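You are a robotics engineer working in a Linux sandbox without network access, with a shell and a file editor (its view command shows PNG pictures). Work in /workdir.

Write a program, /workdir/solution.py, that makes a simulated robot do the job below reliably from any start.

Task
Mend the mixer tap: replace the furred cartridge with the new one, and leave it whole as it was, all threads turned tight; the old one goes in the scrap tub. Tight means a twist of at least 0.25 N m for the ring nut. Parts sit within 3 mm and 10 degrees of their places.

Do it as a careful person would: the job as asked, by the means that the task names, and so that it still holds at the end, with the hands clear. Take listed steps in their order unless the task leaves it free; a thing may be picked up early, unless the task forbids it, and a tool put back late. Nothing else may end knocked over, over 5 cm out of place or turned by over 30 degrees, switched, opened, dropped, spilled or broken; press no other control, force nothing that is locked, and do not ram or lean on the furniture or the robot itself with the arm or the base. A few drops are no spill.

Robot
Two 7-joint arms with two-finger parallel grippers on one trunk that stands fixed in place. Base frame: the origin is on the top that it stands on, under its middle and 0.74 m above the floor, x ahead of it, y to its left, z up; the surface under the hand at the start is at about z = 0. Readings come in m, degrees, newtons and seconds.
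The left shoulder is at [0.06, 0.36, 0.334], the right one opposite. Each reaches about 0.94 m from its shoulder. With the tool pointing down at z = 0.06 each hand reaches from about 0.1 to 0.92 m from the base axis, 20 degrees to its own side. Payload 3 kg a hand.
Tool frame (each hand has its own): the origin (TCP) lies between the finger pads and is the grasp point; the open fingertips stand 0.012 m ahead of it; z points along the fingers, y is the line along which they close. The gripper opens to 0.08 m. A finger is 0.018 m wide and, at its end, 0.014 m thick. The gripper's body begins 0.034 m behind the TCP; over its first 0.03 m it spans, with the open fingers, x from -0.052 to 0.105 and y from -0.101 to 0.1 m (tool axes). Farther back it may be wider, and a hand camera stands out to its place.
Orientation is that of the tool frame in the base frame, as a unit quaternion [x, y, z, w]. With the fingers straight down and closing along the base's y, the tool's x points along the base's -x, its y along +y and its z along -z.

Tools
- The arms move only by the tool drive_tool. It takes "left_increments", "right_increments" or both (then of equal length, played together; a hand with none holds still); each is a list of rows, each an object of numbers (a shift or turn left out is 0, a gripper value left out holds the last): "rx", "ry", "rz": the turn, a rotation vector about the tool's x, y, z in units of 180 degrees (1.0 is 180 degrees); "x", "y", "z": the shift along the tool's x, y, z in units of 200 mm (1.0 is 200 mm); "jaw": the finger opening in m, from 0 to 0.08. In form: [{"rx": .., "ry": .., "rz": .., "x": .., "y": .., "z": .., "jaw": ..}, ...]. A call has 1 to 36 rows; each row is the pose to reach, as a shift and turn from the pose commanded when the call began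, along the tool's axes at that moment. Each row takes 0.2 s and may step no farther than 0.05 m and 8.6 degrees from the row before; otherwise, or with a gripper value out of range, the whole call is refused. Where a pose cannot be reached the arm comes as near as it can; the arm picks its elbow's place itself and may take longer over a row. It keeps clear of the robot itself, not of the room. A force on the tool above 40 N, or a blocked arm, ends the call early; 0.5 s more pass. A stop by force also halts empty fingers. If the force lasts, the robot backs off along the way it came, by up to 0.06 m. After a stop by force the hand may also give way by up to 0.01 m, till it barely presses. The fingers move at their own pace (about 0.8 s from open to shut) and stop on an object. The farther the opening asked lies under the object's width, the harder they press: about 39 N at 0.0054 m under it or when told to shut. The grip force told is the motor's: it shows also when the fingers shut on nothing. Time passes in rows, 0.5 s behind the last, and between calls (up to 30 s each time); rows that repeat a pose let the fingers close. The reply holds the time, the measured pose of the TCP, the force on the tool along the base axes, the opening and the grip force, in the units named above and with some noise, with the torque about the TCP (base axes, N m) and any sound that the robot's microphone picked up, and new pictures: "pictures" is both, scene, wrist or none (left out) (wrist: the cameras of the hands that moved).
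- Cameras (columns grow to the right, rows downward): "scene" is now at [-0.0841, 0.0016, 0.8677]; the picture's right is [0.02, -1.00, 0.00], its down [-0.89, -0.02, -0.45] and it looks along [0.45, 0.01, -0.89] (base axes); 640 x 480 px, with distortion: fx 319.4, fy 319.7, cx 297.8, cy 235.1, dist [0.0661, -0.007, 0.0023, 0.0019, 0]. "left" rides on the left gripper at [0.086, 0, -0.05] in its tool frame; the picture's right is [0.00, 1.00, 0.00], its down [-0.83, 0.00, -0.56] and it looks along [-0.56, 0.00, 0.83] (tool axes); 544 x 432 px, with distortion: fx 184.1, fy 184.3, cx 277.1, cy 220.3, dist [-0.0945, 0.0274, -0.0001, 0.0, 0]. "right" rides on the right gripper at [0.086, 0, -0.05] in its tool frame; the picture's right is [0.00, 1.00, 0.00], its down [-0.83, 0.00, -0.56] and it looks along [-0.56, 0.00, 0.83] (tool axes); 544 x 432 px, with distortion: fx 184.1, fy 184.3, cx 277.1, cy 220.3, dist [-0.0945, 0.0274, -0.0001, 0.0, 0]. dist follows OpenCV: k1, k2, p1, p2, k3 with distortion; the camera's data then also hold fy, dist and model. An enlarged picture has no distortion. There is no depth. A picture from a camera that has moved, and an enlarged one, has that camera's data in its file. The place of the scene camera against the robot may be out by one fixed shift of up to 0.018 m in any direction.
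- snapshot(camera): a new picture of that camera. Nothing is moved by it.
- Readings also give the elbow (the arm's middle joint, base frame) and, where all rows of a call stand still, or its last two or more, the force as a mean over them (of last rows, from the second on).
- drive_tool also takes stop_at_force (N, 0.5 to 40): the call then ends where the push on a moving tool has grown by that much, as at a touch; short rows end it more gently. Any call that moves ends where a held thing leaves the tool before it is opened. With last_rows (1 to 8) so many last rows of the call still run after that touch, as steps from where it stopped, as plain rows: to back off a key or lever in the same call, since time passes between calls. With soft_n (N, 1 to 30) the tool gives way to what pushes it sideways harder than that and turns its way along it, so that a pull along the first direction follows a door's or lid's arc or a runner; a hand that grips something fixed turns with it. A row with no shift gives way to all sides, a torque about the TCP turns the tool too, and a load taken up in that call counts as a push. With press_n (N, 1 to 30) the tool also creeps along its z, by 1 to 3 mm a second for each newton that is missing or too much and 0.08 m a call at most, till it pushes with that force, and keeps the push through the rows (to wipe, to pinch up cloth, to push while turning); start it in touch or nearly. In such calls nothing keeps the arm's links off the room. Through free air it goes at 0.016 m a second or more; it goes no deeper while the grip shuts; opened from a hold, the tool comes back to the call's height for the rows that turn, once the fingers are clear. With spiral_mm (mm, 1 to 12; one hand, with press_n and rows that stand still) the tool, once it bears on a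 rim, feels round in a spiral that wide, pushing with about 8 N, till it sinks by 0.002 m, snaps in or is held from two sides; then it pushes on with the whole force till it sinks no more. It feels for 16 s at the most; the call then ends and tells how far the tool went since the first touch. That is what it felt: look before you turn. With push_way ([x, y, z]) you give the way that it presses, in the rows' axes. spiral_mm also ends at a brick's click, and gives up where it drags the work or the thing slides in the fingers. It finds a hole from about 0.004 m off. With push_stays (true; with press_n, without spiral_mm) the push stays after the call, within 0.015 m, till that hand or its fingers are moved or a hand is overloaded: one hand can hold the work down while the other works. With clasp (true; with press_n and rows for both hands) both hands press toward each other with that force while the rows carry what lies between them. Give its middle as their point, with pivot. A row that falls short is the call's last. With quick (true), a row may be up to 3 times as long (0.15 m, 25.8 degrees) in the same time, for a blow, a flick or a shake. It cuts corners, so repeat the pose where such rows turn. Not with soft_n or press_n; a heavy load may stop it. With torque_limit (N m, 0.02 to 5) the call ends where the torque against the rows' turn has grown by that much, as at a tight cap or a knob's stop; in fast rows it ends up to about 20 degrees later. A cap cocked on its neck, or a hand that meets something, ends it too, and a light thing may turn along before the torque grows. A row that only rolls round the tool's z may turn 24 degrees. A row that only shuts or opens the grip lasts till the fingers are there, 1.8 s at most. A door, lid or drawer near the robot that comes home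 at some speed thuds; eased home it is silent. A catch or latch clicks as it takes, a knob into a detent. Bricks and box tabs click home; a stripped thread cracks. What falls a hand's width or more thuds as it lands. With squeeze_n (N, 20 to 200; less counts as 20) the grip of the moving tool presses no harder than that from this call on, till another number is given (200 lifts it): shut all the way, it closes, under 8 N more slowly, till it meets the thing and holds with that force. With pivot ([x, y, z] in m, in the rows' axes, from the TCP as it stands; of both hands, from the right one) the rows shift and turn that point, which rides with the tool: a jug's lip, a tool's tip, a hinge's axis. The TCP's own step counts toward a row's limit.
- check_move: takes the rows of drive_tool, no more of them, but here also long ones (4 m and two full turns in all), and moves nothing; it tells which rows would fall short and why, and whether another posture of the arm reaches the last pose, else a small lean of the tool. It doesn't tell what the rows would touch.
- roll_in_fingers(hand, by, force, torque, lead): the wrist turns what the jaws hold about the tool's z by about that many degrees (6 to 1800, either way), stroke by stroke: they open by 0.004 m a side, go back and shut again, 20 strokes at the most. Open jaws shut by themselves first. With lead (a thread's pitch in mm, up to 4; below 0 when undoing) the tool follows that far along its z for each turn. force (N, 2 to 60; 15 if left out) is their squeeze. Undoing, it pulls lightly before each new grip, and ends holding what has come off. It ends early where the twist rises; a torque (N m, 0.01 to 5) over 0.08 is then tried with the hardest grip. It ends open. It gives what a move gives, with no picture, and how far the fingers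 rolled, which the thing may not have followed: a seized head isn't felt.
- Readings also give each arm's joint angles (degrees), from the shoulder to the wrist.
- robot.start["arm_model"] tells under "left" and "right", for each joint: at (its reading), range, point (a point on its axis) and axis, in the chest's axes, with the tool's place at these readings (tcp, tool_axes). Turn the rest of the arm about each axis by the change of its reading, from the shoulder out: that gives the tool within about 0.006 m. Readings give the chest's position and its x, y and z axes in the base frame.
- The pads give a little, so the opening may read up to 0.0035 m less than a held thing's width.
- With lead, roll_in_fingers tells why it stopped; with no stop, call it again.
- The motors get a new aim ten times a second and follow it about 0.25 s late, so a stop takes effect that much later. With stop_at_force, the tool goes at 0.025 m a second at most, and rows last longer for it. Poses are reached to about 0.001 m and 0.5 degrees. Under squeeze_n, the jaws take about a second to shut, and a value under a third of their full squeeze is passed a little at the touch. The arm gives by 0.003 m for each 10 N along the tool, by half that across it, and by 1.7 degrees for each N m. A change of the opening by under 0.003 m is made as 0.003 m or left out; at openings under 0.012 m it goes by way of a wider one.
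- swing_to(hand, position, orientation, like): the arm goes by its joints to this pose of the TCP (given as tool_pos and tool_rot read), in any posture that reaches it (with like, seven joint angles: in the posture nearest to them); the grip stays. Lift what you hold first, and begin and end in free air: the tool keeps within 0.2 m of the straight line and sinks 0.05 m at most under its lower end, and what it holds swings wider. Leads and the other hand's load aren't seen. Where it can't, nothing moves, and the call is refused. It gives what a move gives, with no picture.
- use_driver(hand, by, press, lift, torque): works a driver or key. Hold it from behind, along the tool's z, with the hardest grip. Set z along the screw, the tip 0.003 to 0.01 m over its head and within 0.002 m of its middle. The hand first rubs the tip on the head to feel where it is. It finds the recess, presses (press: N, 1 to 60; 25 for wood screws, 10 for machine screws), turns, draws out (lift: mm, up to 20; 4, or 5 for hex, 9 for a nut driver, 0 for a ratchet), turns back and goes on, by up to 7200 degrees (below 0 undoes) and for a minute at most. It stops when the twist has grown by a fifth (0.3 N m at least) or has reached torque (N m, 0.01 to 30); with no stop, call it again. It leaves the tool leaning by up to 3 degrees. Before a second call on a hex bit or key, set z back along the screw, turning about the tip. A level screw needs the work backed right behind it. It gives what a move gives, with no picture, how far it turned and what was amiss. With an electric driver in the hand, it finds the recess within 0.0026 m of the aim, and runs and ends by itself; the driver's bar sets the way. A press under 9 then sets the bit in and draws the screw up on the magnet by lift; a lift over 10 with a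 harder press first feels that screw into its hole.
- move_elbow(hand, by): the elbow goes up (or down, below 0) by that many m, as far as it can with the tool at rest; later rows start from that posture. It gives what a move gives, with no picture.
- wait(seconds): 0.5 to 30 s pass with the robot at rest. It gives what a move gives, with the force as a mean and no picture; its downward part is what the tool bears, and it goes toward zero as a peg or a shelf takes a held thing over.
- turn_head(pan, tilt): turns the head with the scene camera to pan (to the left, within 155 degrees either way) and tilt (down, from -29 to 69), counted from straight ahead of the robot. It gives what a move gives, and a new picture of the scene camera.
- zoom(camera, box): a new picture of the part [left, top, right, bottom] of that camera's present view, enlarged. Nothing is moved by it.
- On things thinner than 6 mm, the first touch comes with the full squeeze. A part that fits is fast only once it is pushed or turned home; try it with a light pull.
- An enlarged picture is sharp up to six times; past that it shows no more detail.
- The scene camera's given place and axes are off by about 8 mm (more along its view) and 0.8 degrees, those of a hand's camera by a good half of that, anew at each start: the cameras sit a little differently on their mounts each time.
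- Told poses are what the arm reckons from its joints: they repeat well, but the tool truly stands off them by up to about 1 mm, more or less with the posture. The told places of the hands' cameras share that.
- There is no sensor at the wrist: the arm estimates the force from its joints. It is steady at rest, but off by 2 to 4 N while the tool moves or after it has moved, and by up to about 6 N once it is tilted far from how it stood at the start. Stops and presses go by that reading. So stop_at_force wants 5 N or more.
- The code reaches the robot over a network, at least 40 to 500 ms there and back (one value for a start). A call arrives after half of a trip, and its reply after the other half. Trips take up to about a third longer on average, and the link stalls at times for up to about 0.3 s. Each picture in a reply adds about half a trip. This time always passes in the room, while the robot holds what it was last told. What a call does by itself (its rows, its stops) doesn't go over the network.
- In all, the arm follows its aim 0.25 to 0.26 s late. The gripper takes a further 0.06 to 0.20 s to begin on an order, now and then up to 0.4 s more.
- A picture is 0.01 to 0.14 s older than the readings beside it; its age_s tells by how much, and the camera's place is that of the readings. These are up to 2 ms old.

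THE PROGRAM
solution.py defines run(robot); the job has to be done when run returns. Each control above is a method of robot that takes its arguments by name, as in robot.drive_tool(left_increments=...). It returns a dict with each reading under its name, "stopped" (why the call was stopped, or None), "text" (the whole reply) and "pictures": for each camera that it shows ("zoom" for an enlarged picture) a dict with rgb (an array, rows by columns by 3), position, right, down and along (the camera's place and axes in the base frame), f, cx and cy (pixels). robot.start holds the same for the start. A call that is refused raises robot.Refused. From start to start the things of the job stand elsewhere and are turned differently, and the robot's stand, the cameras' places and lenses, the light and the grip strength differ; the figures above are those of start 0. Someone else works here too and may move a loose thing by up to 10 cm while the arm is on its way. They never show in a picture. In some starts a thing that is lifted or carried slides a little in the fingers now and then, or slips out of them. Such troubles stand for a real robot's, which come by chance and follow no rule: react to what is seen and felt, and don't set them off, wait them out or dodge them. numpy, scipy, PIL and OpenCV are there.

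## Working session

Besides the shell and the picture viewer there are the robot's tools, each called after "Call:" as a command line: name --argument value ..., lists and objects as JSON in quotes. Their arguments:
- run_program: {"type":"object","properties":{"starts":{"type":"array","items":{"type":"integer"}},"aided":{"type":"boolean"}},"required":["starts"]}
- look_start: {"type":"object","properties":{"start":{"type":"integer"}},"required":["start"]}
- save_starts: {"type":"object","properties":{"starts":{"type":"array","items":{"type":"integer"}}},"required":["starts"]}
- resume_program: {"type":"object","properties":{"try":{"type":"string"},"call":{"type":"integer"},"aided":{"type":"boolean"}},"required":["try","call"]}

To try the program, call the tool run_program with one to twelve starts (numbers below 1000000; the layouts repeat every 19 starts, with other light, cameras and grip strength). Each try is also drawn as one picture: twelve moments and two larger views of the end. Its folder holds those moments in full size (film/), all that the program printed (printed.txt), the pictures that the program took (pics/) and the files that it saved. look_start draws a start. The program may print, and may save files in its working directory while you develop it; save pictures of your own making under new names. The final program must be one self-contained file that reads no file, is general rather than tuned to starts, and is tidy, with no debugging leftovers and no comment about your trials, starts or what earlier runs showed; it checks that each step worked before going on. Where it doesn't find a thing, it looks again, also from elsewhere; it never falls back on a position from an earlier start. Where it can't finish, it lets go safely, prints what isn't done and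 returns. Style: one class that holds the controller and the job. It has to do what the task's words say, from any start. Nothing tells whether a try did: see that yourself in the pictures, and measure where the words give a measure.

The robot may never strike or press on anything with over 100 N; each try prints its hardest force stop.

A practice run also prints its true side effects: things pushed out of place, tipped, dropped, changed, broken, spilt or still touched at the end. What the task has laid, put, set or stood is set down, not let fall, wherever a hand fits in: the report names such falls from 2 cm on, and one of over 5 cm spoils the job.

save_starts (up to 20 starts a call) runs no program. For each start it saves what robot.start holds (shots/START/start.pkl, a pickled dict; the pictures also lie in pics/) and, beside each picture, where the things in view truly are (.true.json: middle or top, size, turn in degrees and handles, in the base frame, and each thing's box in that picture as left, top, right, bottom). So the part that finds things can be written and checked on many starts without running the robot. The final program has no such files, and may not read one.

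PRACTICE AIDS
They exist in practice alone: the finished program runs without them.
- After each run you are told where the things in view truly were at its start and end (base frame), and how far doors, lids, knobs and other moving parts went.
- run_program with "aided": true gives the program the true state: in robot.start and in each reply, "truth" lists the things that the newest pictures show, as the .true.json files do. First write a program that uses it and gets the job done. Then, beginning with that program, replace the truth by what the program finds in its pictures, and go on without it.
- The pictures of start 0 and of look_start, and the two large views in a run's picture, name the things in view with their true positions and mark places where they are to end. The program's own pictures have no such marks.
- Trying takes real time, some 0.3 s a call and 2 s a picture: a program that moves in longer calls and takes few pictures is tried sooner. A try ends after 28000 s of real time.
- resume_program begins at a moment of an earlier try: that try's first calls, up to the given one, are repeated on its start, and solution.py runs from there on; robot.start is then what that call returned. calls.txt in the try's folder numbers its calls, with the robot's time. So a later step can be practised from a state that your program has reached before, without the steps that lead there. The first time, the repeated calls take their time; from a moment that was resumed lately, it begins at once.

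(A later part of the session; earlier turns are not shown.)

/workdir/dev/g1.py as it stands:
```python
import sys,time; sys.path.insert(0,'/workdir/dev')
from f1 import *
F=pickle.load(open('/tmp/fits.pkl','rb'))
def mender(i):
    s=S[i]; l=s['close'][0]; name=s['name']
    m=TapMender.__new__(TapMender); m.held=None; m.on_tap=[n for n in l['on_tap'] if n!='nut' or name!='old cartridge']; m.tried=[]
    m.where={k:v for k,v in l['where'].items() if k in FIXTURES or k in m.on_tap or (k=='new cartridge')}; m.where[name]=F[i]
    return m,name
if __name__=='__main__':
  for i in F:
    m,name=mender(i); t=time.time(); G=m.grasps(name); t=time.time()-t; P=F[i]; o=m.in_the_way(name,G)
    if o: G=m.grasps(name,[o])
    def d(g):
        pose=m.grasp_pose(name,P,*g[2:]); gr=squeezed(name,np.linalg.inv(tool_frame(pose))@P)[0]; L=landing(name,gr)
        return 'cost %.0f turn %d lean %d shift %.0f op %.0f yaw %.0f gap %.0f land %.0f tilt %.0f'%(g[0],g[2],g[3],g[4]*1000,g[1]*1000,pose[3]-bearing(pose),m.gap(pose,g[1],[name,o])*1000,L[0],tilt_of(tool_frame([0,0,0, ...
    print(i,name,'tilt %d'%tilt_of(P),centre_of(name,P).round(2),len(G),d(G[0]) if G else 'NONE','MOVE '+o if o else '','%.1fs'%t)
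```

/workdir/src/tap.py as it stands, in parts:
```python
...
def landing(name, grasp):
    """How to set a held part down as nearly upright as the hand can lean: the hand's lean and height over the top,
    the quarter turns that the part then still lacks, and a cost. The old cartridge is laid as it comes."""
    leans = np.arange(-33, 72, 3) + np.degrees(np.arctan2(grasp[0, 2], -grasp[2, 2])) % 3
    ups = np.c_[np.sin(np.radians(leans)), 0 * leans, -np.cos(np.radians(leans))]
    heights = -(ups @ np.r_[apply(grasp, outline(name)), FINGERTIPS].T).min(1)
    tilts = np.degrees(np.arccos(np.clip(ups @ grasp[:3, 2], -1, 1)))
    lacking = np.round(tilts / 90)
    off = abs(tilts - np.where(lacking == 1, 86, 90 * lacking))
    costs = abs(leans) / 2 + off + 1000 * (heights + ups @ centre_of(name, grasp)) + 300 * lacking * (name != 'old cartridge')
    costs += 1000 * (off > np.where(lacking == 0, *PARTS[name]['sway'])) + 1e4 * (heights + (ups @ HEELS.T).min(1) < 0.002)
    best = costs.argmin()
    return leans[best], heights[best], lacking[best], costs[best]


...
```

```bash
cd /workdir; cat src/dev.py; cat src/drop.py; cat dev/mk.py; cat dev/ev.sh; cat dev/sh.sh; python dev/mk.py src/x6.py 042_start222 10
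```

```text
import pickle, time, traceback, builtins
LOG=open('log.txt','w')
def print(*a,**k): builtins.print(*a,file=LOG,flush=True)
np.set_printoptions(precision=4, suppress=True, linewidth=200)
NAMES = {'new cartridge':'new cartridge','furred cartridge':'old cartridge','ring nut':'nut','dome cover':'dome','hot stop ring':'ring','stem adapter':'adapter','mixer handle':'handle','scrap tub':'tub','leaflet':'leaflet'}
OFF = {'handle':(-.0365,0,.018),'new cartridge':(-.0013,0,.0395),'old cartridge':(-.0013,0,.0395)}
LAST=[None]; CAP=2000
def _wrapfit(f):
    def g(*a,**k):
        r=f(*a,**k); LAST[0]=r[0]; return r
    return g
best_of=_wrapfit(best_of); refine=_wrapfit(refine); by_mark=_wrapfit(by_mark); IDS=[]; propped=_wrapfit(propped)
_tumbled=tumbled
def tumbled(*a):
    r=_tumbled(*a); print('  TUMBLED',a[1],a[2],'q %.2f'%r[0],r[1][:3,3],'tilt %.0f'%tilt_of(r[1])); return r
_identify=identify
def identify(*a):
    r=_identify(*a); IDS.append(r[0]); return r
class Dev(TapMender):
    def __init__(self, robot):
        self.truth={}; self.log=[]; self.t=0; self.calls=0; self.seen=[]; self.tag=[]; self.ms=[]
        super().__init__(robot); self.note(robot.start)
    def say(self,*a): print('%6.1f #%d'%(self.t,self.calls),*a,flush=True)
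    def note(self, r):
        self.t=r.get('time_s',self.t)
        if r.get('truth'):
            self.seen=[NAMES[t['name']] for t in r['truth']]
            for t in r['truth']: self.truth[NAMES[t['name']]]=t
        elif r.get('pictures'): self.seen=[]
    def ask(self, control, **kw):
        self.calls+=1
        if self.t>CAP: raise Exception('time cap')
        r=super().ask(control, **kw); self.note(r); self.ms.append(self.now['right_moment'][2])
        j=self.now['right_joint angles']; fl=abs(j[0])>100 or abs(j[2])>100
        if fl!=self.flipped: self.flipped=fl; self.say('  POSTURE',fl,control,j,self.tag)
        for k in ('leaflet','tub'):
            t=self.truth.get(k)
            if t and r.get('truth') and 'centre' in t:
                c=(tuple(t['centre']),t['yaw'])
                if self.fixed.setdefault(k,c)!=c: self.say('  SHIFTED',k,self.fixed[k],c); self.fixed[k]=c
        extra=[x for x in r["text"].split("\n") if not x.startswith(("right joints allow","left joints allow",'left_','right_','chest','head pan','time_s','every row','hardest press','stops so far'))]
        if extra and control not in ('zoom','snapshot','move_elbow','wait'):
            s=' | '.join(e.replace("; the commanded pose now lies on the row's line, as far along as the tool got",'').replace('the force on the tool changed by as much as was asked','force').replace('(right hand)','')[:200] for e in extra)
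            if 'unscrew' not in self.tag: self.say('     ',control,s,'z',self.now['right_tool_pos'][2],'F',self.now['right_wrist_force'],'w',self.now['right_gripper_width'])
        return r
    def keep(self,p):
        d={k:p[k] for k in ('camera','focal','middle','dist','table','tool','tap')}
        d.update(png=cv2.imencode('.png',p['rgb'])[1].tobytes(),tag='/'.join(self.tag),t=self.t,call=self.calls,truth={k:self.truth[k] for k in self.seen},where={k:v.copy() for k,v in self.where.items()},held=self.held,grasp=self.grasp,lost=dict(self.lost),on_tap=list(self.on_tap),bare=np.packbits(self.bare))
        self.log.append(d); return p
    def wide(self): return self.keep(super().wide())
    def close(self,*a): return self.keep(super().close(*a))
    def err(self,name,P):
        s='q %.2f at %s yaw %.1f tilt %.1f'%(LAST[0] or 0,P[:3,3],yaw_of(P),tilt_of(P))
        if name in self.seen:
            t=self.truth[name]; c=apply(P,OFF.get(name,(0,0,PARTS[name]['height']/2)))
            s+=' | err %s yaw %.0f tilt %.0f'%(((c-t['centre'])*1000).round(1),wrap(yaw_of(P)-t['yaw']-90),t['tilt'])
        return s
    def look(self,name,*a):
        ok=super().look(name,*a); self.say('  look',name,self.err(name,self.where[name]) if ok else 'NOT SEEN q %.2f'%LAST[0]); return ok
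    def inspect(self,name,point,*a,**k):
        IDS.clear(); r=super().inspect(name,point,*a,**k); self.say('  inspect',name,point,np.round(IDS,2),self.err(name,self.where[name]) if r else 'NOT SEEN q %.2f %s'%(LAST[0] or 0,self.truth.get(name))); return r
    def sift(self,name,regions,least):
        self.ids=[]; IDS.clear(); r=super().sift(name,regions,least); self.say('  sift',name,[p[:2].round(3).tolist() for p,_ in regions],np.round(IDS,2),'->',[(p[:3,3].round(3).tolist(),round(tilt_of(p))) for p in r]); return r
    def lose(self,name):
        if 'seated' not in self.tag: self.say('  LOSE',name,self.tag)
        super().lose(name)
    def find_on_tap(self,name):
        r=super().find_on_tap(name); self.say('  on tap?',name,self.err(name,self.where[name]) if r else 'NOT SEEN q %.2f %s'%(LAST[0],self.truth.get(name))); return r
    def see_grasp(self,reach):
        q,G=super().see_grasp(reach); s='q %.2f seen-grasp %s pitch %.1f'%(q,((G-self.grasp)[:3,3]*1000).round(1),180-tilt_of(G))
        if self.held in self.seen: s+=' '+self.err(self.held,self.tool()@self.grasp).split('|')[1]
        self.say('  hold',self.held,s); return q,G
    def check_grasp(self):
        g=self.grasp; r=super().check_grasp()
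        if r is None: self.say('  GRASP UNSEEN')
        if r: self.say('  SLID %.1f'%(r*1000),((self.grasp-g)[:3,3]*1000).round(1),np.degrees(Rotation.from_matrix(self.grasp[:3,:3]@g[:3,:3].T).as_rotvec()).round(1))
        return r
    def plan_grasp(self,name,o,s):
        self.say('  options',name,len(o),np.round(o[:3],3).tolist()); r=super().plan_grasp(name,o,s); self.say('  grasp',name,*((np.r_[r[0],r[1]],r[2][-1]) if r else ['NO PLAN'])); return r
    def drag(self,name):
        o=self.drags(name); self.say('  DRAG',name,len(o),[(round(c,3),p,s,j) for c,p,s,j in o[:2]]); r=super().drag(name); self.say('  dragged',r,self.at); return r
    def in_the_way(self,name,o):
        r=super().in_the_way(name,o)
        if r: self.say('  IN THE WAY',r,'of',name)
        return r
    def descend(self,pose,*a):
        r=super().descend(pose,*a); self.say('  descend',r,'over %.1f'%((self.tool()[2,3]-pose[2])*1000),'side',((self.tool()[:2,3]-pose[:2])*1000).round(1),pose); self.goal=pose; return r
    def press(self,h):
        z=self.tool()[2,3]; super().press(h); self.say('  pressed by %.1f of %.1f'%((z-self.tool()[2,3])*1000,(z-h)*1000),self.now['right_wrist_force'])
    def push_home(self,n): self.say('  PUSH HOME',n,self.snapped); super().push_home(n)
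    def tighten(self):
        y=self.at[3]; g=self.now['right_grasp_force']; self.ms=[]; r=super().tighten(); self.say('  tighten by %.0f twist %.2f'%(y-self.at[3],r),self.ms,'grip',g); return r
    def seated(self,name):
        r=super().seated(name); self.say('  SEATED' if r else '  NOT SEATED',name,((self.where[name]-self.seat(name))[:3,3]*1000).round(1) if name in self.where else ''); return r
    def calibrate(self):
        r=super().calibrate(); d=np.linalg.inv(MOUNT)@self.mount
        self.say('  tap',self.where['tap'][:3,3],'yaw %.2f'%yaw_of(self.where['tap']),'mount',(d[:3,3]*1000).round(1),np.degrees(Rotation.from_matrix(d[:3,:3]).as_rotvec()).round(2),'leaflet',self.where['leaflet'][:2,3],round(yaw_of(self.where['leaflet'])),'tub',self.where['tub'][:2,3],r); return r
    def persist(self,step,*a):
        self.say('STEP',step.__name__,*a); self.states.append(dict(call=self.calls,step=(step.__name__,*a),state=pickle.dumps({k:getattr(self,k) for k in STATE})))
        super().persist(step,*a)
    states=[]; flipped=False; fixed={}
STATE=('mount','table','bare','where','lost','on_tap','held','grasp','grasp_seen','at','aim','taken_at','held_width','tried','way_back')
def _tagged(n):
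    f=getattr(Dev,n)
    def g(self,*a,**k):
        self.tag.append(n)
        try: return f(self,*a,**k)
        finally: self.tag.pop()
    g.__name__=n; setattr(Dev,n,g)
for _n in ('look','inspect','sift','see_grasp','watch','find_on_tap','unscrew','screw','pick','park','insert','seated','calibrate','set_down'): _tagged(_n)
def finish(a,t):
    pickle.dump(a.log,open('log.pkl','wb')); pickle.dump(a.states,open('states.pkl','wb')); print('real %.0f s cpu %.0f s'%(time.time()-t,time.process_time())); builtins.print(open('log.txt').read().split('\n')[-3][:200])
def run(robot):
    a=Dev(robot); t=time.time()
    try: a.mend()
    except Exception: print(traceback.format_exc())
    finally: finish(a,t)
CAP=3200
class Dropper(Dev):
    plan=None
    def follow(self,way,jaw=None):
        if self.plan is None:
            self.rng=np.random.default_rng(int(abs(self.robot.start['right_tool_pos'][0])*1e4)+SEED)
            allp=[(n,'set_down') for n in ['old cartridge']+COVERS]+[(n,'insert') for n in ['new cartridge']+COVERS]
            self.plan=[allp[i] for i in self.rng.choice(len(allp),2,replace=False)]; print('PLAN',self.plan)
        key=next(((self.held,t) for t in self.tag if (self.held,t) in self.plan),None)
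        if key:
            self.plan.remove(key)
            k=int(len(way)*self.rng.uniform(.1,.8))
            self.drive(*way[:k+1])
            p=self.at.copy(); lean=self.rng.choice([0,12,-12,20]); q=raised(p,.012)+[0,0,0,0,lean]
            if lean and self.gap(q,.08)>.01 and self.reaches([q]): self.drive(q)
            nxt=between(self.at,way[k+1:],.03,8)[:3] or [self.at]
            held=self.held; self.held=None; self.drive(*nxt,jaw=.08); self.jaws(0,1); self.held=held
            self.say('  DROPPED',key,self.at)
            self.feel_hold({'text':''})
        super().follow(way,jaw)
SEED=1
def run(robot):
    a=Dropper(robot); t=time.time()
    try: a.mend()
    except Exception: print(traceback.format_exc())
    finally: finish(a,t)
"""mk.py [overlay.py] [run step_index]  -> solution.py = tap + dev + (state) + overlay"""
import sys,pickle,base64,zlib
src=open('src/tap.py').read()+open('src/dev.py').read()
args=sys.argv[1:]
ov=[a for a in args if a.endswith('.py')]; args=[a for a in args if not a.endswith('.py')]
if args:
    S=pickle.load(open('runs/%s/states.pkl'%args[0],'rb'))
    if len(args)==1:
        for i,s in enumerate(S): print(i,s['call'],s['step'])
        sys.exit()
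    s=S[int(args[1])]; print('resume at call',s['call'],s['step'])
    src+='\nimport base64,zlib\nSAVED=pickle.loads(zlib.decompress(base64.b64decode(%r)))\nSAVED_STEP=%r\nSAVED_CALL=%d\n'%(base64.b64encode(zlib.compress(s['state'])).decode(),s['step'],s['call'])
    src+='''
def restored(robot,cls=None,exact=True):
    a=(cls or Dev)(robot)
    for k,v in SAVED.items():
        if exact or k not in ('at','aim'): setattr(a,k,v)
    a.calls=SAVED_CALL; a.wide(); return a
def run(robot):
    a=restored(robot); t=time.time(); go=[False]; P=a.persist
    def persist(step,*args):
        go[0]|=(step.__name__,*args)==SAVED_STEP
        if go[0]: P(step,*args)
    a.persist=persist
    try: a.mend()
    except Exception: print(traceback.format_exc())
    finally: finish(a,t)
'''
for o in ov: src+='\n'+open(o).read()
open('solution.py','w').write(src)
#!/bin/bash
# ev.sh RUN : events of each start
for d in /workdir/runs/$1_*; do echo "== $(basename $d) $(grep -a STEP $d/log.txt | tail -1 | cut -c1-12)"; grep -ah "UNSEEN\|DRAG\|TUMBLED\|IN THE WAY\|Trying\|SLID\|DROPPED\|NOT SEATED\|PUSH HOME\|left the tool\|Could not\|Error\|SHIFTED\|POSTURE\|time cap" $d/log.txt | cut -c1-${2:-130}; done
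#!/bin/bash
# sh.sh run [pattern-from]  : log with check_move lines squeezed
python3 - "$@" <<'PY'
import sys,re,glob
t=open(glob.glob('/workdir/runs/%s/log.txt'%sys.argv[1])[0]).read().split('\n')
go=len(sys.argv)<3; n=0; last=''; out=[]
for l in t:
    if not go and re.search(sys.argv[2],l): go=True
    if not go or l.startswith('....'): continue
    if 'check_move' in l:
        n+=1; last=re.sub(r'right hand would fall short: |another posture.*','',l); continue
    if n: out.append('   [%d x] %s'%(n,last[:150])); n=0
    out.append(l[:190])
print('\n'.join(out[:int(sys.argv[3]) if len(sys.argv)>3 else 400]))
PY
resume at call 468 ('put_on', 'nut')
```

Call:
resume_program --try "042_start222" --call 547 --aided true

```text
start 222: the program ran to its end; ended at 1844 s after 821 calls; force stops 0; side effects: none; picture: runs/043_start222/film.png
truly, at the start (base frame, m): new cartridge middle [0.401, -0.079, 0.04], turned 92.0 degrees; dome cover middle [0.355, 0.1, 0.135], turned -90.0 degrees; mixer handle middle [0.318, 0.1, 0.174], turned -90.0 degrees; scrap tub top [0.203, -0.086, 0.004], turned 128.0 degrees; leaflet middle [0.585, 0.085, 0.133], turned -79.0 degrees
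truly, at the end (base frame, m): new cartridge middle [0.353, 0.1, 0.135], turned -91.0 degrees; hot stop ring middle [0.371, -0.291, 0.005], turned -90.0 degrees; stem adapter middle [0.416, -0.231, 0.008], turned -91.0 degrees; ring nut middle [0.374, -0.464, 0.007], turned 15.0 degrees; dome cover middle [0.491, -0.275, 0.017], turned -60.0 degrees; mixer handle middle [0.309, -0.189, 0.018], turned -60.0 degrees; furred cartridge middle [0.204, -0.078, 0.044], turned -27.0 degrees; scrap tub top [0.203, -0.086, 0.004], turned 128.0 degrees; scrap tub middle [0.203, -0.086, 0.02], turned 128.0 degrees
RESULT 92 20 true 90 -> 180
```

```bash
cd /workdir; cp src/tap_v2.py solution.py; grep -a "RESULT\|ERR\|Traceback" runs/043_start222/log.txt; grep -a -c . runs/043_start222/log.txt; tail -3 runs/043_start222/log.txt
```

```text
RESULT 90 0 true 91 -> 90
RESULT 91 0 true 92 -> 90
RESULT 89 0 true 90 -> 90
RESULT 90 20 true 91 -> 180
RESULT 87 20 true 87 -> 90
ERR the nut slipped out of the fingers
ERR the arm was stopped on its way: out of reach
RESULT 90 0 true 91 -> 90
RESULT 91 0 true 90 -> 180
RESULT 89 0 true 92 -> 180
RESULT 90 20 true 91 -> 90
ERR the nut slipped out of the fingers
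RESULT 87 20 true 87 -> 90
RESULT 90 0 true 91 -> 180
RESULT 92 20 true 90 -> 180
251
1843.6 #1367   inspect nut [ 0.3731 -0.4632  0.    ] [0.85 0.82] q 0.82 at [ 0.3735 -0.463   0.0145] yaw -0.0 tilt 180.0 | err [-0.5  1.   0.3] yaw -105 tilt 180
RESULT 92 20 true 90 -> 180
real 747 s cpu 86 s
```

```bash
cd /workdir; grep -a -n -B9 -A6 "out of reach" runs/043_start222/log.txt | grep -av check_move | cut -c1-260 | head -60
```

```text
108-1236.0 #891   hold nut q 0.63 seen-grasp [-1.2 -0.2  0.6] pitch 86.4  err [1.1 0.6 0.9] yaw 180 tilt 86
109-ERR the nut slipped out of the fingers
110-1256.4 #905   sift nut [[0.5, -0.495]] [0.68] -> [([0.497, -0.493, 0.015], 180)]
111-1265.2 #913   inspect nut [ 0.4975 -0.4933  0.    ] [0.86 0.81] q 0.81 at [ 0.498  -0.4928  0.0145] yaw -0.0 tilt 180.0 | err [0.  1.2 0.3] yaw -158 tilt 180
112-1265.2 #913   LOSE nut ['pick']
113-1269.5 #917   inspect nut [ 0.498  -0.4928  0.    ] [] q 0.83 at [ 0.4981 -0.4933  0.0145] yaw 0.0 tilt 180.0 | err [0.1 0.7 0.3] yaw -158 tilt 180
114-1269.5 #917   options nut 209 [[149.5, 0.072, -15.0, -30.0, 0.0], [149.5, 0.072, 15.0, -30.0, 0.0], [149.5, 0.073, -30.0, -30.0, 0.0]]
115-1269.5 #918   grasp nut [  0.0724 -15.     -30.       0.    ] [  0.4981  -0.4933   0.0559 -15.     -30.    ]
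116-1277.6 #923   look nut q 0.75 at [ 0.4983 -0.4928  0.0148] yaw 0.0 tilt 180.0 | err [0.3 1.2 0.6] yaw -158 tilt 180
117:1282.3 #927       drive_tool right hand out of reach, approached as far as the arm can: row 1 (row 1: joint 6 at its end (1 is at the shoulder); short by 0.003 m and 0.0 degrees) z 0.0572 F [0.7, -1.0, 0.2] w 0.072
118:ERR the arm was stopped on its way: out of reach
119-1284.5 #929   LOSE nut ['pick']
120-1287.7 #933   inspect nut [ 0.4983 -0.4928  0.    ] [] q 0.87 at [ 0.4984 -0.4931  0.0148] yaw 0.0 tilt 180.0 | err [0.4 0.9 0.6] yaw -158 tilt 180
121-1287.7 #933   options nut 207 [[199.5, 0.072, 15.0, -30.0, 0.0], [199.5, 0.073, 0.0, -30.0, 0.0], [199.5, 0.073, 30.0, -30.0, 0.0]]
122-1287.7 #934   grasp nut [  0.0724  15.     -30.       0.    ] [  0.4984  -0.4931   0.0562  15.     -30.    ]
123-1294.9 #939   look nut q 0.79 at [ 0.4983 -0.4928  0.0149] yaw 0.0 tilt 180.0 | err [0.3 1.2 0.6] yaw -158 tilt 180
124-1300.7 #943   hold nut q 0.91 seen-grasp [-0.6  0.4  0.3] pitch 150.0  err [0.2 1.6 0.6] yaw -158 tilt 180
```

```bash
cd /workdir; python - <<'E'
s=open('src/tap.py').read()
old="    off = abs(tilts - np.where(lacking == 1, 86, 90 * lacking))\n"
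new="    off = abs(tilts - np.where(lacking == 1, 90 if name == 'nut' else 86, 90 * lacking))\n"
assert old in s
open('src/tap.py','w').write(s.replace(old,new))
E
python -m pyflakes src/tap.py 2>&1 | head; awk 'length>135{print FILENAME": "FNR": "length}' src/tap.py; (time timeout 500 python dev/g1.py) 2>&1 | tail -30
```

```text
python3.13: No module named pyflakes
src/tap.py: 364: 137
src/tap.py: 366: 137
src/tap.py: 379: 144
src/tap.py: 536: 139
src/tap.py: 1205: 146
src/tap.py: 1224: 136
src/tap.py: 1456: 145
src/tap.py: 1466: 147
src/tap.py: 1512: 136
33 handle tilt 0 [ 0.44 -0.11  0.02] 110 cost 38 turn 0 lean 0 shift 0 op 70 yaw -8 gap 14 land -0 tilt 0  0.5s
34 ring tilt 0 [0.35 0.03 0.  ] 30 cost 147 turn 45 lean 0 shift 0 op 48 yaw -9 gap 5 land -0 tilt 0  0.6s
35 dome tilt 90 [ 0.25 -0.05  0.03] 0 NONE  0.8s
36 nut tilt 14 [ 0.35 -0.15  0.01] 67 cost 143 turn -75 lean 0 shift 0 op 78 yaw 90 gap 14 land -4 tilt 0  0.6s
37 old cartridge tilt 0 [0.37 0.01 0.04] 348 cost 66 turn 45 lean 0 shift 0 op 49 yaw -3 gap 19 land -0 tilt 0  0.5s
38 new cartridge tilt 0 [ 0.26 -0.1   0.04] 354 cost 70 turn 0 lean 0 shift 0 op 49 yaw -60 gap 10 land -0 tilt 0  0.4s
39 handle tilt 0 [ 0.4  -0.05  0.02] 142 cost 51 turn 30 lean 0 shift 0 op 70 yaw 5 gap 12 land -0 tilt 0 MOVE new cartridge 0.5s
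40 adapter tilt 90 [ 0.14 -0.04  0.01] 502 cost 91 turn -180 lean -15 shift 0 op 39 yaw 110 gap 72 land 51 tilt 24  0.6s
41 ring tilt 180 [ 0.24 -0.02  0.01] 482 cost 411 turn -15 lean -30 shift 0 op 48 yaw -76 gap 36 land 51 tilt 99  0.8s
42 dome tilt 0 [0.43 0.   0.02] 76 cost 115 turn 0 lean 30 shift 0 op 80 yaw -44 gap 14 land 30 tilt 0  0.7s
43 nut tilt 180 [0.23 0.04 0.01] 296 cost 415 turn 45 lean -30 shift 0 op 72 yaw -22 gap 45 land 57 tilt 93  0.8s
44 old cartridge tilt 70 [ 0.4  -0.    0.03] 224 cost 64 turn -180 lean 0 shift 0 op 59 yaw 47 gap 26 land -17 tilt 87 MOVE new cartridge 0.4s
45 new cartridge tilt 0 [0.35 0.03 0.04] 186 cost 70 turn 90 lean 0 shift 0 op 49 yaw 18 gap 25 land -0 tilt 0  0.5s
46 handle tilt 21 [0.26 0.05 0.02] 340 cost 26 turn -180 lean 0 shift 0 op 70 yaw 63 gap 25 land 21 tilt 0  0.6s
47 adapter tilt 89 [-0.04  0.12  0.01] 684 cost 91 turn -180 lean -15 shift 0 op 39 yaw 73 gap 137 land 51 tilt 24  1.0s
48 ring tilt 0 [ 0.53 -0.05  0.  ] 94 cost 50 turn 30 lean 0 shift 0 op 48 yaw -3 gap 7 land -0 tilt 0  0.7s
49 dome tilt 89 [ 0.5  -0.    0.03] 172 cost 520 turn -165 lean 15 shift 0 op 80 yaw 127 gap 10 land 18 tilt 87  1.0s
50 nut tilt 0 [0.34 0.06 0.01] 298 cost 41 turn 30 lean 0 shift 0 op 73 yaw -26 gap 13 land -0 tilt 0  0.6s
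51 old cartridge tilt 0 [0.38 0.02 0.04] 448 cost 40 turn 0 lean 0 shift 0 op 49 yaw -50 gap 40 land -0 tilt 0  0.5s
52 handle tilt 0 [0.28 0.03 0.02] 10 cost 374 turn 15 lean 0 shift -6 op 70 yaw 16 gap 4 land -0 tilt 0  0.6s
53 adapter tilt 90 [0.46 0.16 0.01] 24 cost 665 turn -15 lean 15 shift -6 op 42 yaw -75 gap 6 land 9 tilt 84  1.1s
54 ring tilt 90 [ 0.26 -0.09  0.01] 340 cost 115 turn -180 lean 0 shift 0 op 48 yaw 169 gap 7 land 51 tilt 39  0.7s
55 dome tilt 180 [ 0.48 -0.01  0.02] 32 cost 647 turn 15 lean 0 shift 0 op 80 yaw -25 gap 10 land 0 tilt 180  0.9s
56 nut tilt 0 [ 0.32 -0.02  0.01] 26 cost 67 turn 75 lean 0 shift 0 op 72 yaw 22 gap 7 land -0 tilt 0  0.6s
57 old cartridge tilt 90 [ 0.39 -0.14  0.02] 0 NONE  0.4s
58 new cartridge tilt 88 [ 0.3  -0.19  0.02] 55 cost 515 turn -180 lean 15 shift -6 op 49 yaw 32 gap 6 land 14 tilt 90  0.2s

real	0m55.690s
user	0m54.738s
sys	0m0.229s
```

```bash
cd /workdir; awk 'length>125{print FNR": "length": "$0}' src/tap.py
```

```text
275: 126:     costs = abs(leans) / 2 + off + 1000 * (heights + ups @ centre_of(name, grasp)) + 300 * lacking * (name != 'old cartridge')
314: 128:     values = cv2.remap(image, np.pad(flat, ((0, 1024 - len(flat) % 1024), (0, 0))).reshape(-1, 1024, 2), None, cv2.INTER_LINEAR)
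341: 128:             bare=ramp(abs(cool), 0.11, 0.06) * ramp(abs(warm), 0.09, 0.05) * ramp(green, -1.1, -0.8) * ramp(grain, 0.05, 0.025),
364: 137:         return [('grey', rim(0.057, 0.057, 0.035), 0.4), ('grey', rim(0.035, 0.035, 0.02), 0.3), ('table', rim(0.082, 0.082, 0.02), 0.3)]
366: 137:         return [('wood', rim(0.043, 0.058, 0.035), 0.5), ('wood', rim(0.03, 0.045, 0.035), 0.3), ('table', rim(0.068, 0.083, 0.02), 0.3)]
379: 144:         scores = np.array([sum(weight * sample(tones(picture)[tone], project(picture, centres[:, None] + apply(frame(yaw=yaw), points))).mean(1)
408: 128:     return apply(place, points[shown]), pixels, along[:, ::-1] * [1, -1] / (np.linalg.norm(along, axis=1, keepdims=True) + 1e-9)
462: 127:         scores.append(edges.sum() / max(framed, 0.6 * len(pixels), 1) * 0.6 * (1 + min(overall, 0.9)) * min(0.3 + 2 * main, 1))
477: 132:             moved = np.array([project(picture, points + 1e-5 * (way[:3] + np.cross(way[3:], points - centre))) for way in freedoms])
501: 134:             scores += edginess(picture, 0.0012 * scale_at(picture, places[0]), pixels, normals[some]).sum(1) / max(pixels.shape[1], 1)
536: 139:     return by_mark(pictures, name, max((search(pictures, name, places, shifts, LEVEL, 12) for places in rests(name, point)), key=evidence))
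717: 127:         return np.r_[apply(hand, np.r_[fingers, BODY, load]), apply(frame(apply(hand, (0, 0, -0.15)), bearing(pose)), FOREARM)]
809: 128:         return self.look_from(np.r_[np.r_[point[:2], height + rise] - offset, yaw, lean] for rise, yaw, lean, offset in offsets)
813: 128:         shifts = apply(frame(yaw=self.at[3]), [(-0.09, 0, 0), (0, 0.09, 0), (0, -0.09, 0), (-0.05, 0.05, 0), (-0.05, -0.05, 0)])
821: 126:         shown = ((pixels > 8) & (pixels < (width - 8, 0.59 * height))).all(-1) & (np.linalg.norm(points - eye, axis=-1) < 0.6)
1030: 129:         """The pose for taking a part, turned and shifted from across its axis, the fingertips just clear of what it rests on."""
1056: 129:             failed = sum(0.1 * (abs(pose[4] - other[4]) < 1) + (np.linalg.norm((pose - other) * [1, 1, 1, 0.001, 0.001]) < 0.012)
1064: 135:                     options.append((cost + extra + 2000 * max(0, 0.025 - gap) + 1e5 * max(0, 0.006 - gap), opening, turn, lean, shift))
1081: 127:         """The ways to draw a part toward free room with a fingertip on it, as (cost, pose, shift, opening), the best first."""
1094: 128:                 gap = at_ease(pose) and min(self.gap(pose + np.r_[part * shift, 0, 0], opening, [name]) for part in (0, 0.5, 1))
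1096: 129:                     options.append((lean / 3000 + opening / 8 + 3 * ahead - room[-1] - 3 * min(gap, 0.02), pose, shift, opening))
1117: 129:         """The best of the options that is in reach, with the way to it, or None; if any, one that serves for what comes next."""
1131: 131:         """Finds a part and plans its grasp; where it lies too tight, moves it or what is in the way. Returns pictures and plan."""
1205: 146:         usable = (self.table_top() > 0.07) & (clear > 0.03) & (reach > (0.31 if standing else 0.36)) & (reach < 0.72) & (self.support(CELLS) == 0)
1206: 132:         usable &= (np.linalg.norm(CELLS[..., :2], axis=-1) > 0.2) & (np.linalg.norm(CELLS[..., :2] - LEFT_SHOULDER, axis=-1) > 0.29)
1216: 130:             costs = np.linalg.norm(points - tap[:3, 3], axis=1) + 10 * (wanted - room).clip(0) + 0.1 * crossing + abs(turn) / 1500
1223: 130:                 margins = [(self.opening(name), [], 0.007), (0.08, ['tub'] + COVERS, 0.025), (0.08, ['tub', 'tap', *PARTS], 0.06)]
1224: 136:                 if all(at_ease(hand) and self.gap(hand, jaw, skip) > least for hand in (pose, upright) for jaw, skip, least in margins):
1245: 131:         """Carries the held part to the best of the poses in reach, lowers it till it bears and lets go; tells whether it could."""
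1456: 145:         for ahead, height, yaw in ((0, 0.28, 0), (0, 0.22, 0), (0.06, 0.23, 0), (0, 0.22, 90), (0.06, 0.23, 90), (0, 0.22, 180), (0, 0.27, 180)):
1466: 147:             score, seen = search([picture], 'handle', places, grid(span(reach, 0.003), span(reach, 0.003), span(0.012, 0.012)), FREE[[0, 1, 2, 5]])
1470: 130:             fit = least_squares(misfit, np.r_[np.zeros(6), seen[:2, 3], yaw_of(seen)], loss='soft_l1', f_scale=0.3, x_scale='jac')
1512: 136:         return name in self.where and (within(self.where['tub'], apply(self.where[name], outline(name)))[:, :2] ** 2).max() < 0.062 ** 2
1577: 133:         steps = [('survey the table', self.survey), ('measure the tap', self.calibrate), ('find the new cartridge', self.take_stock)]
1581: 126:         steps += [('leave the old cartridge in the tub', self.scrap, 'old cartridge'), ('draw the hand clear', self.withdraw)]
```

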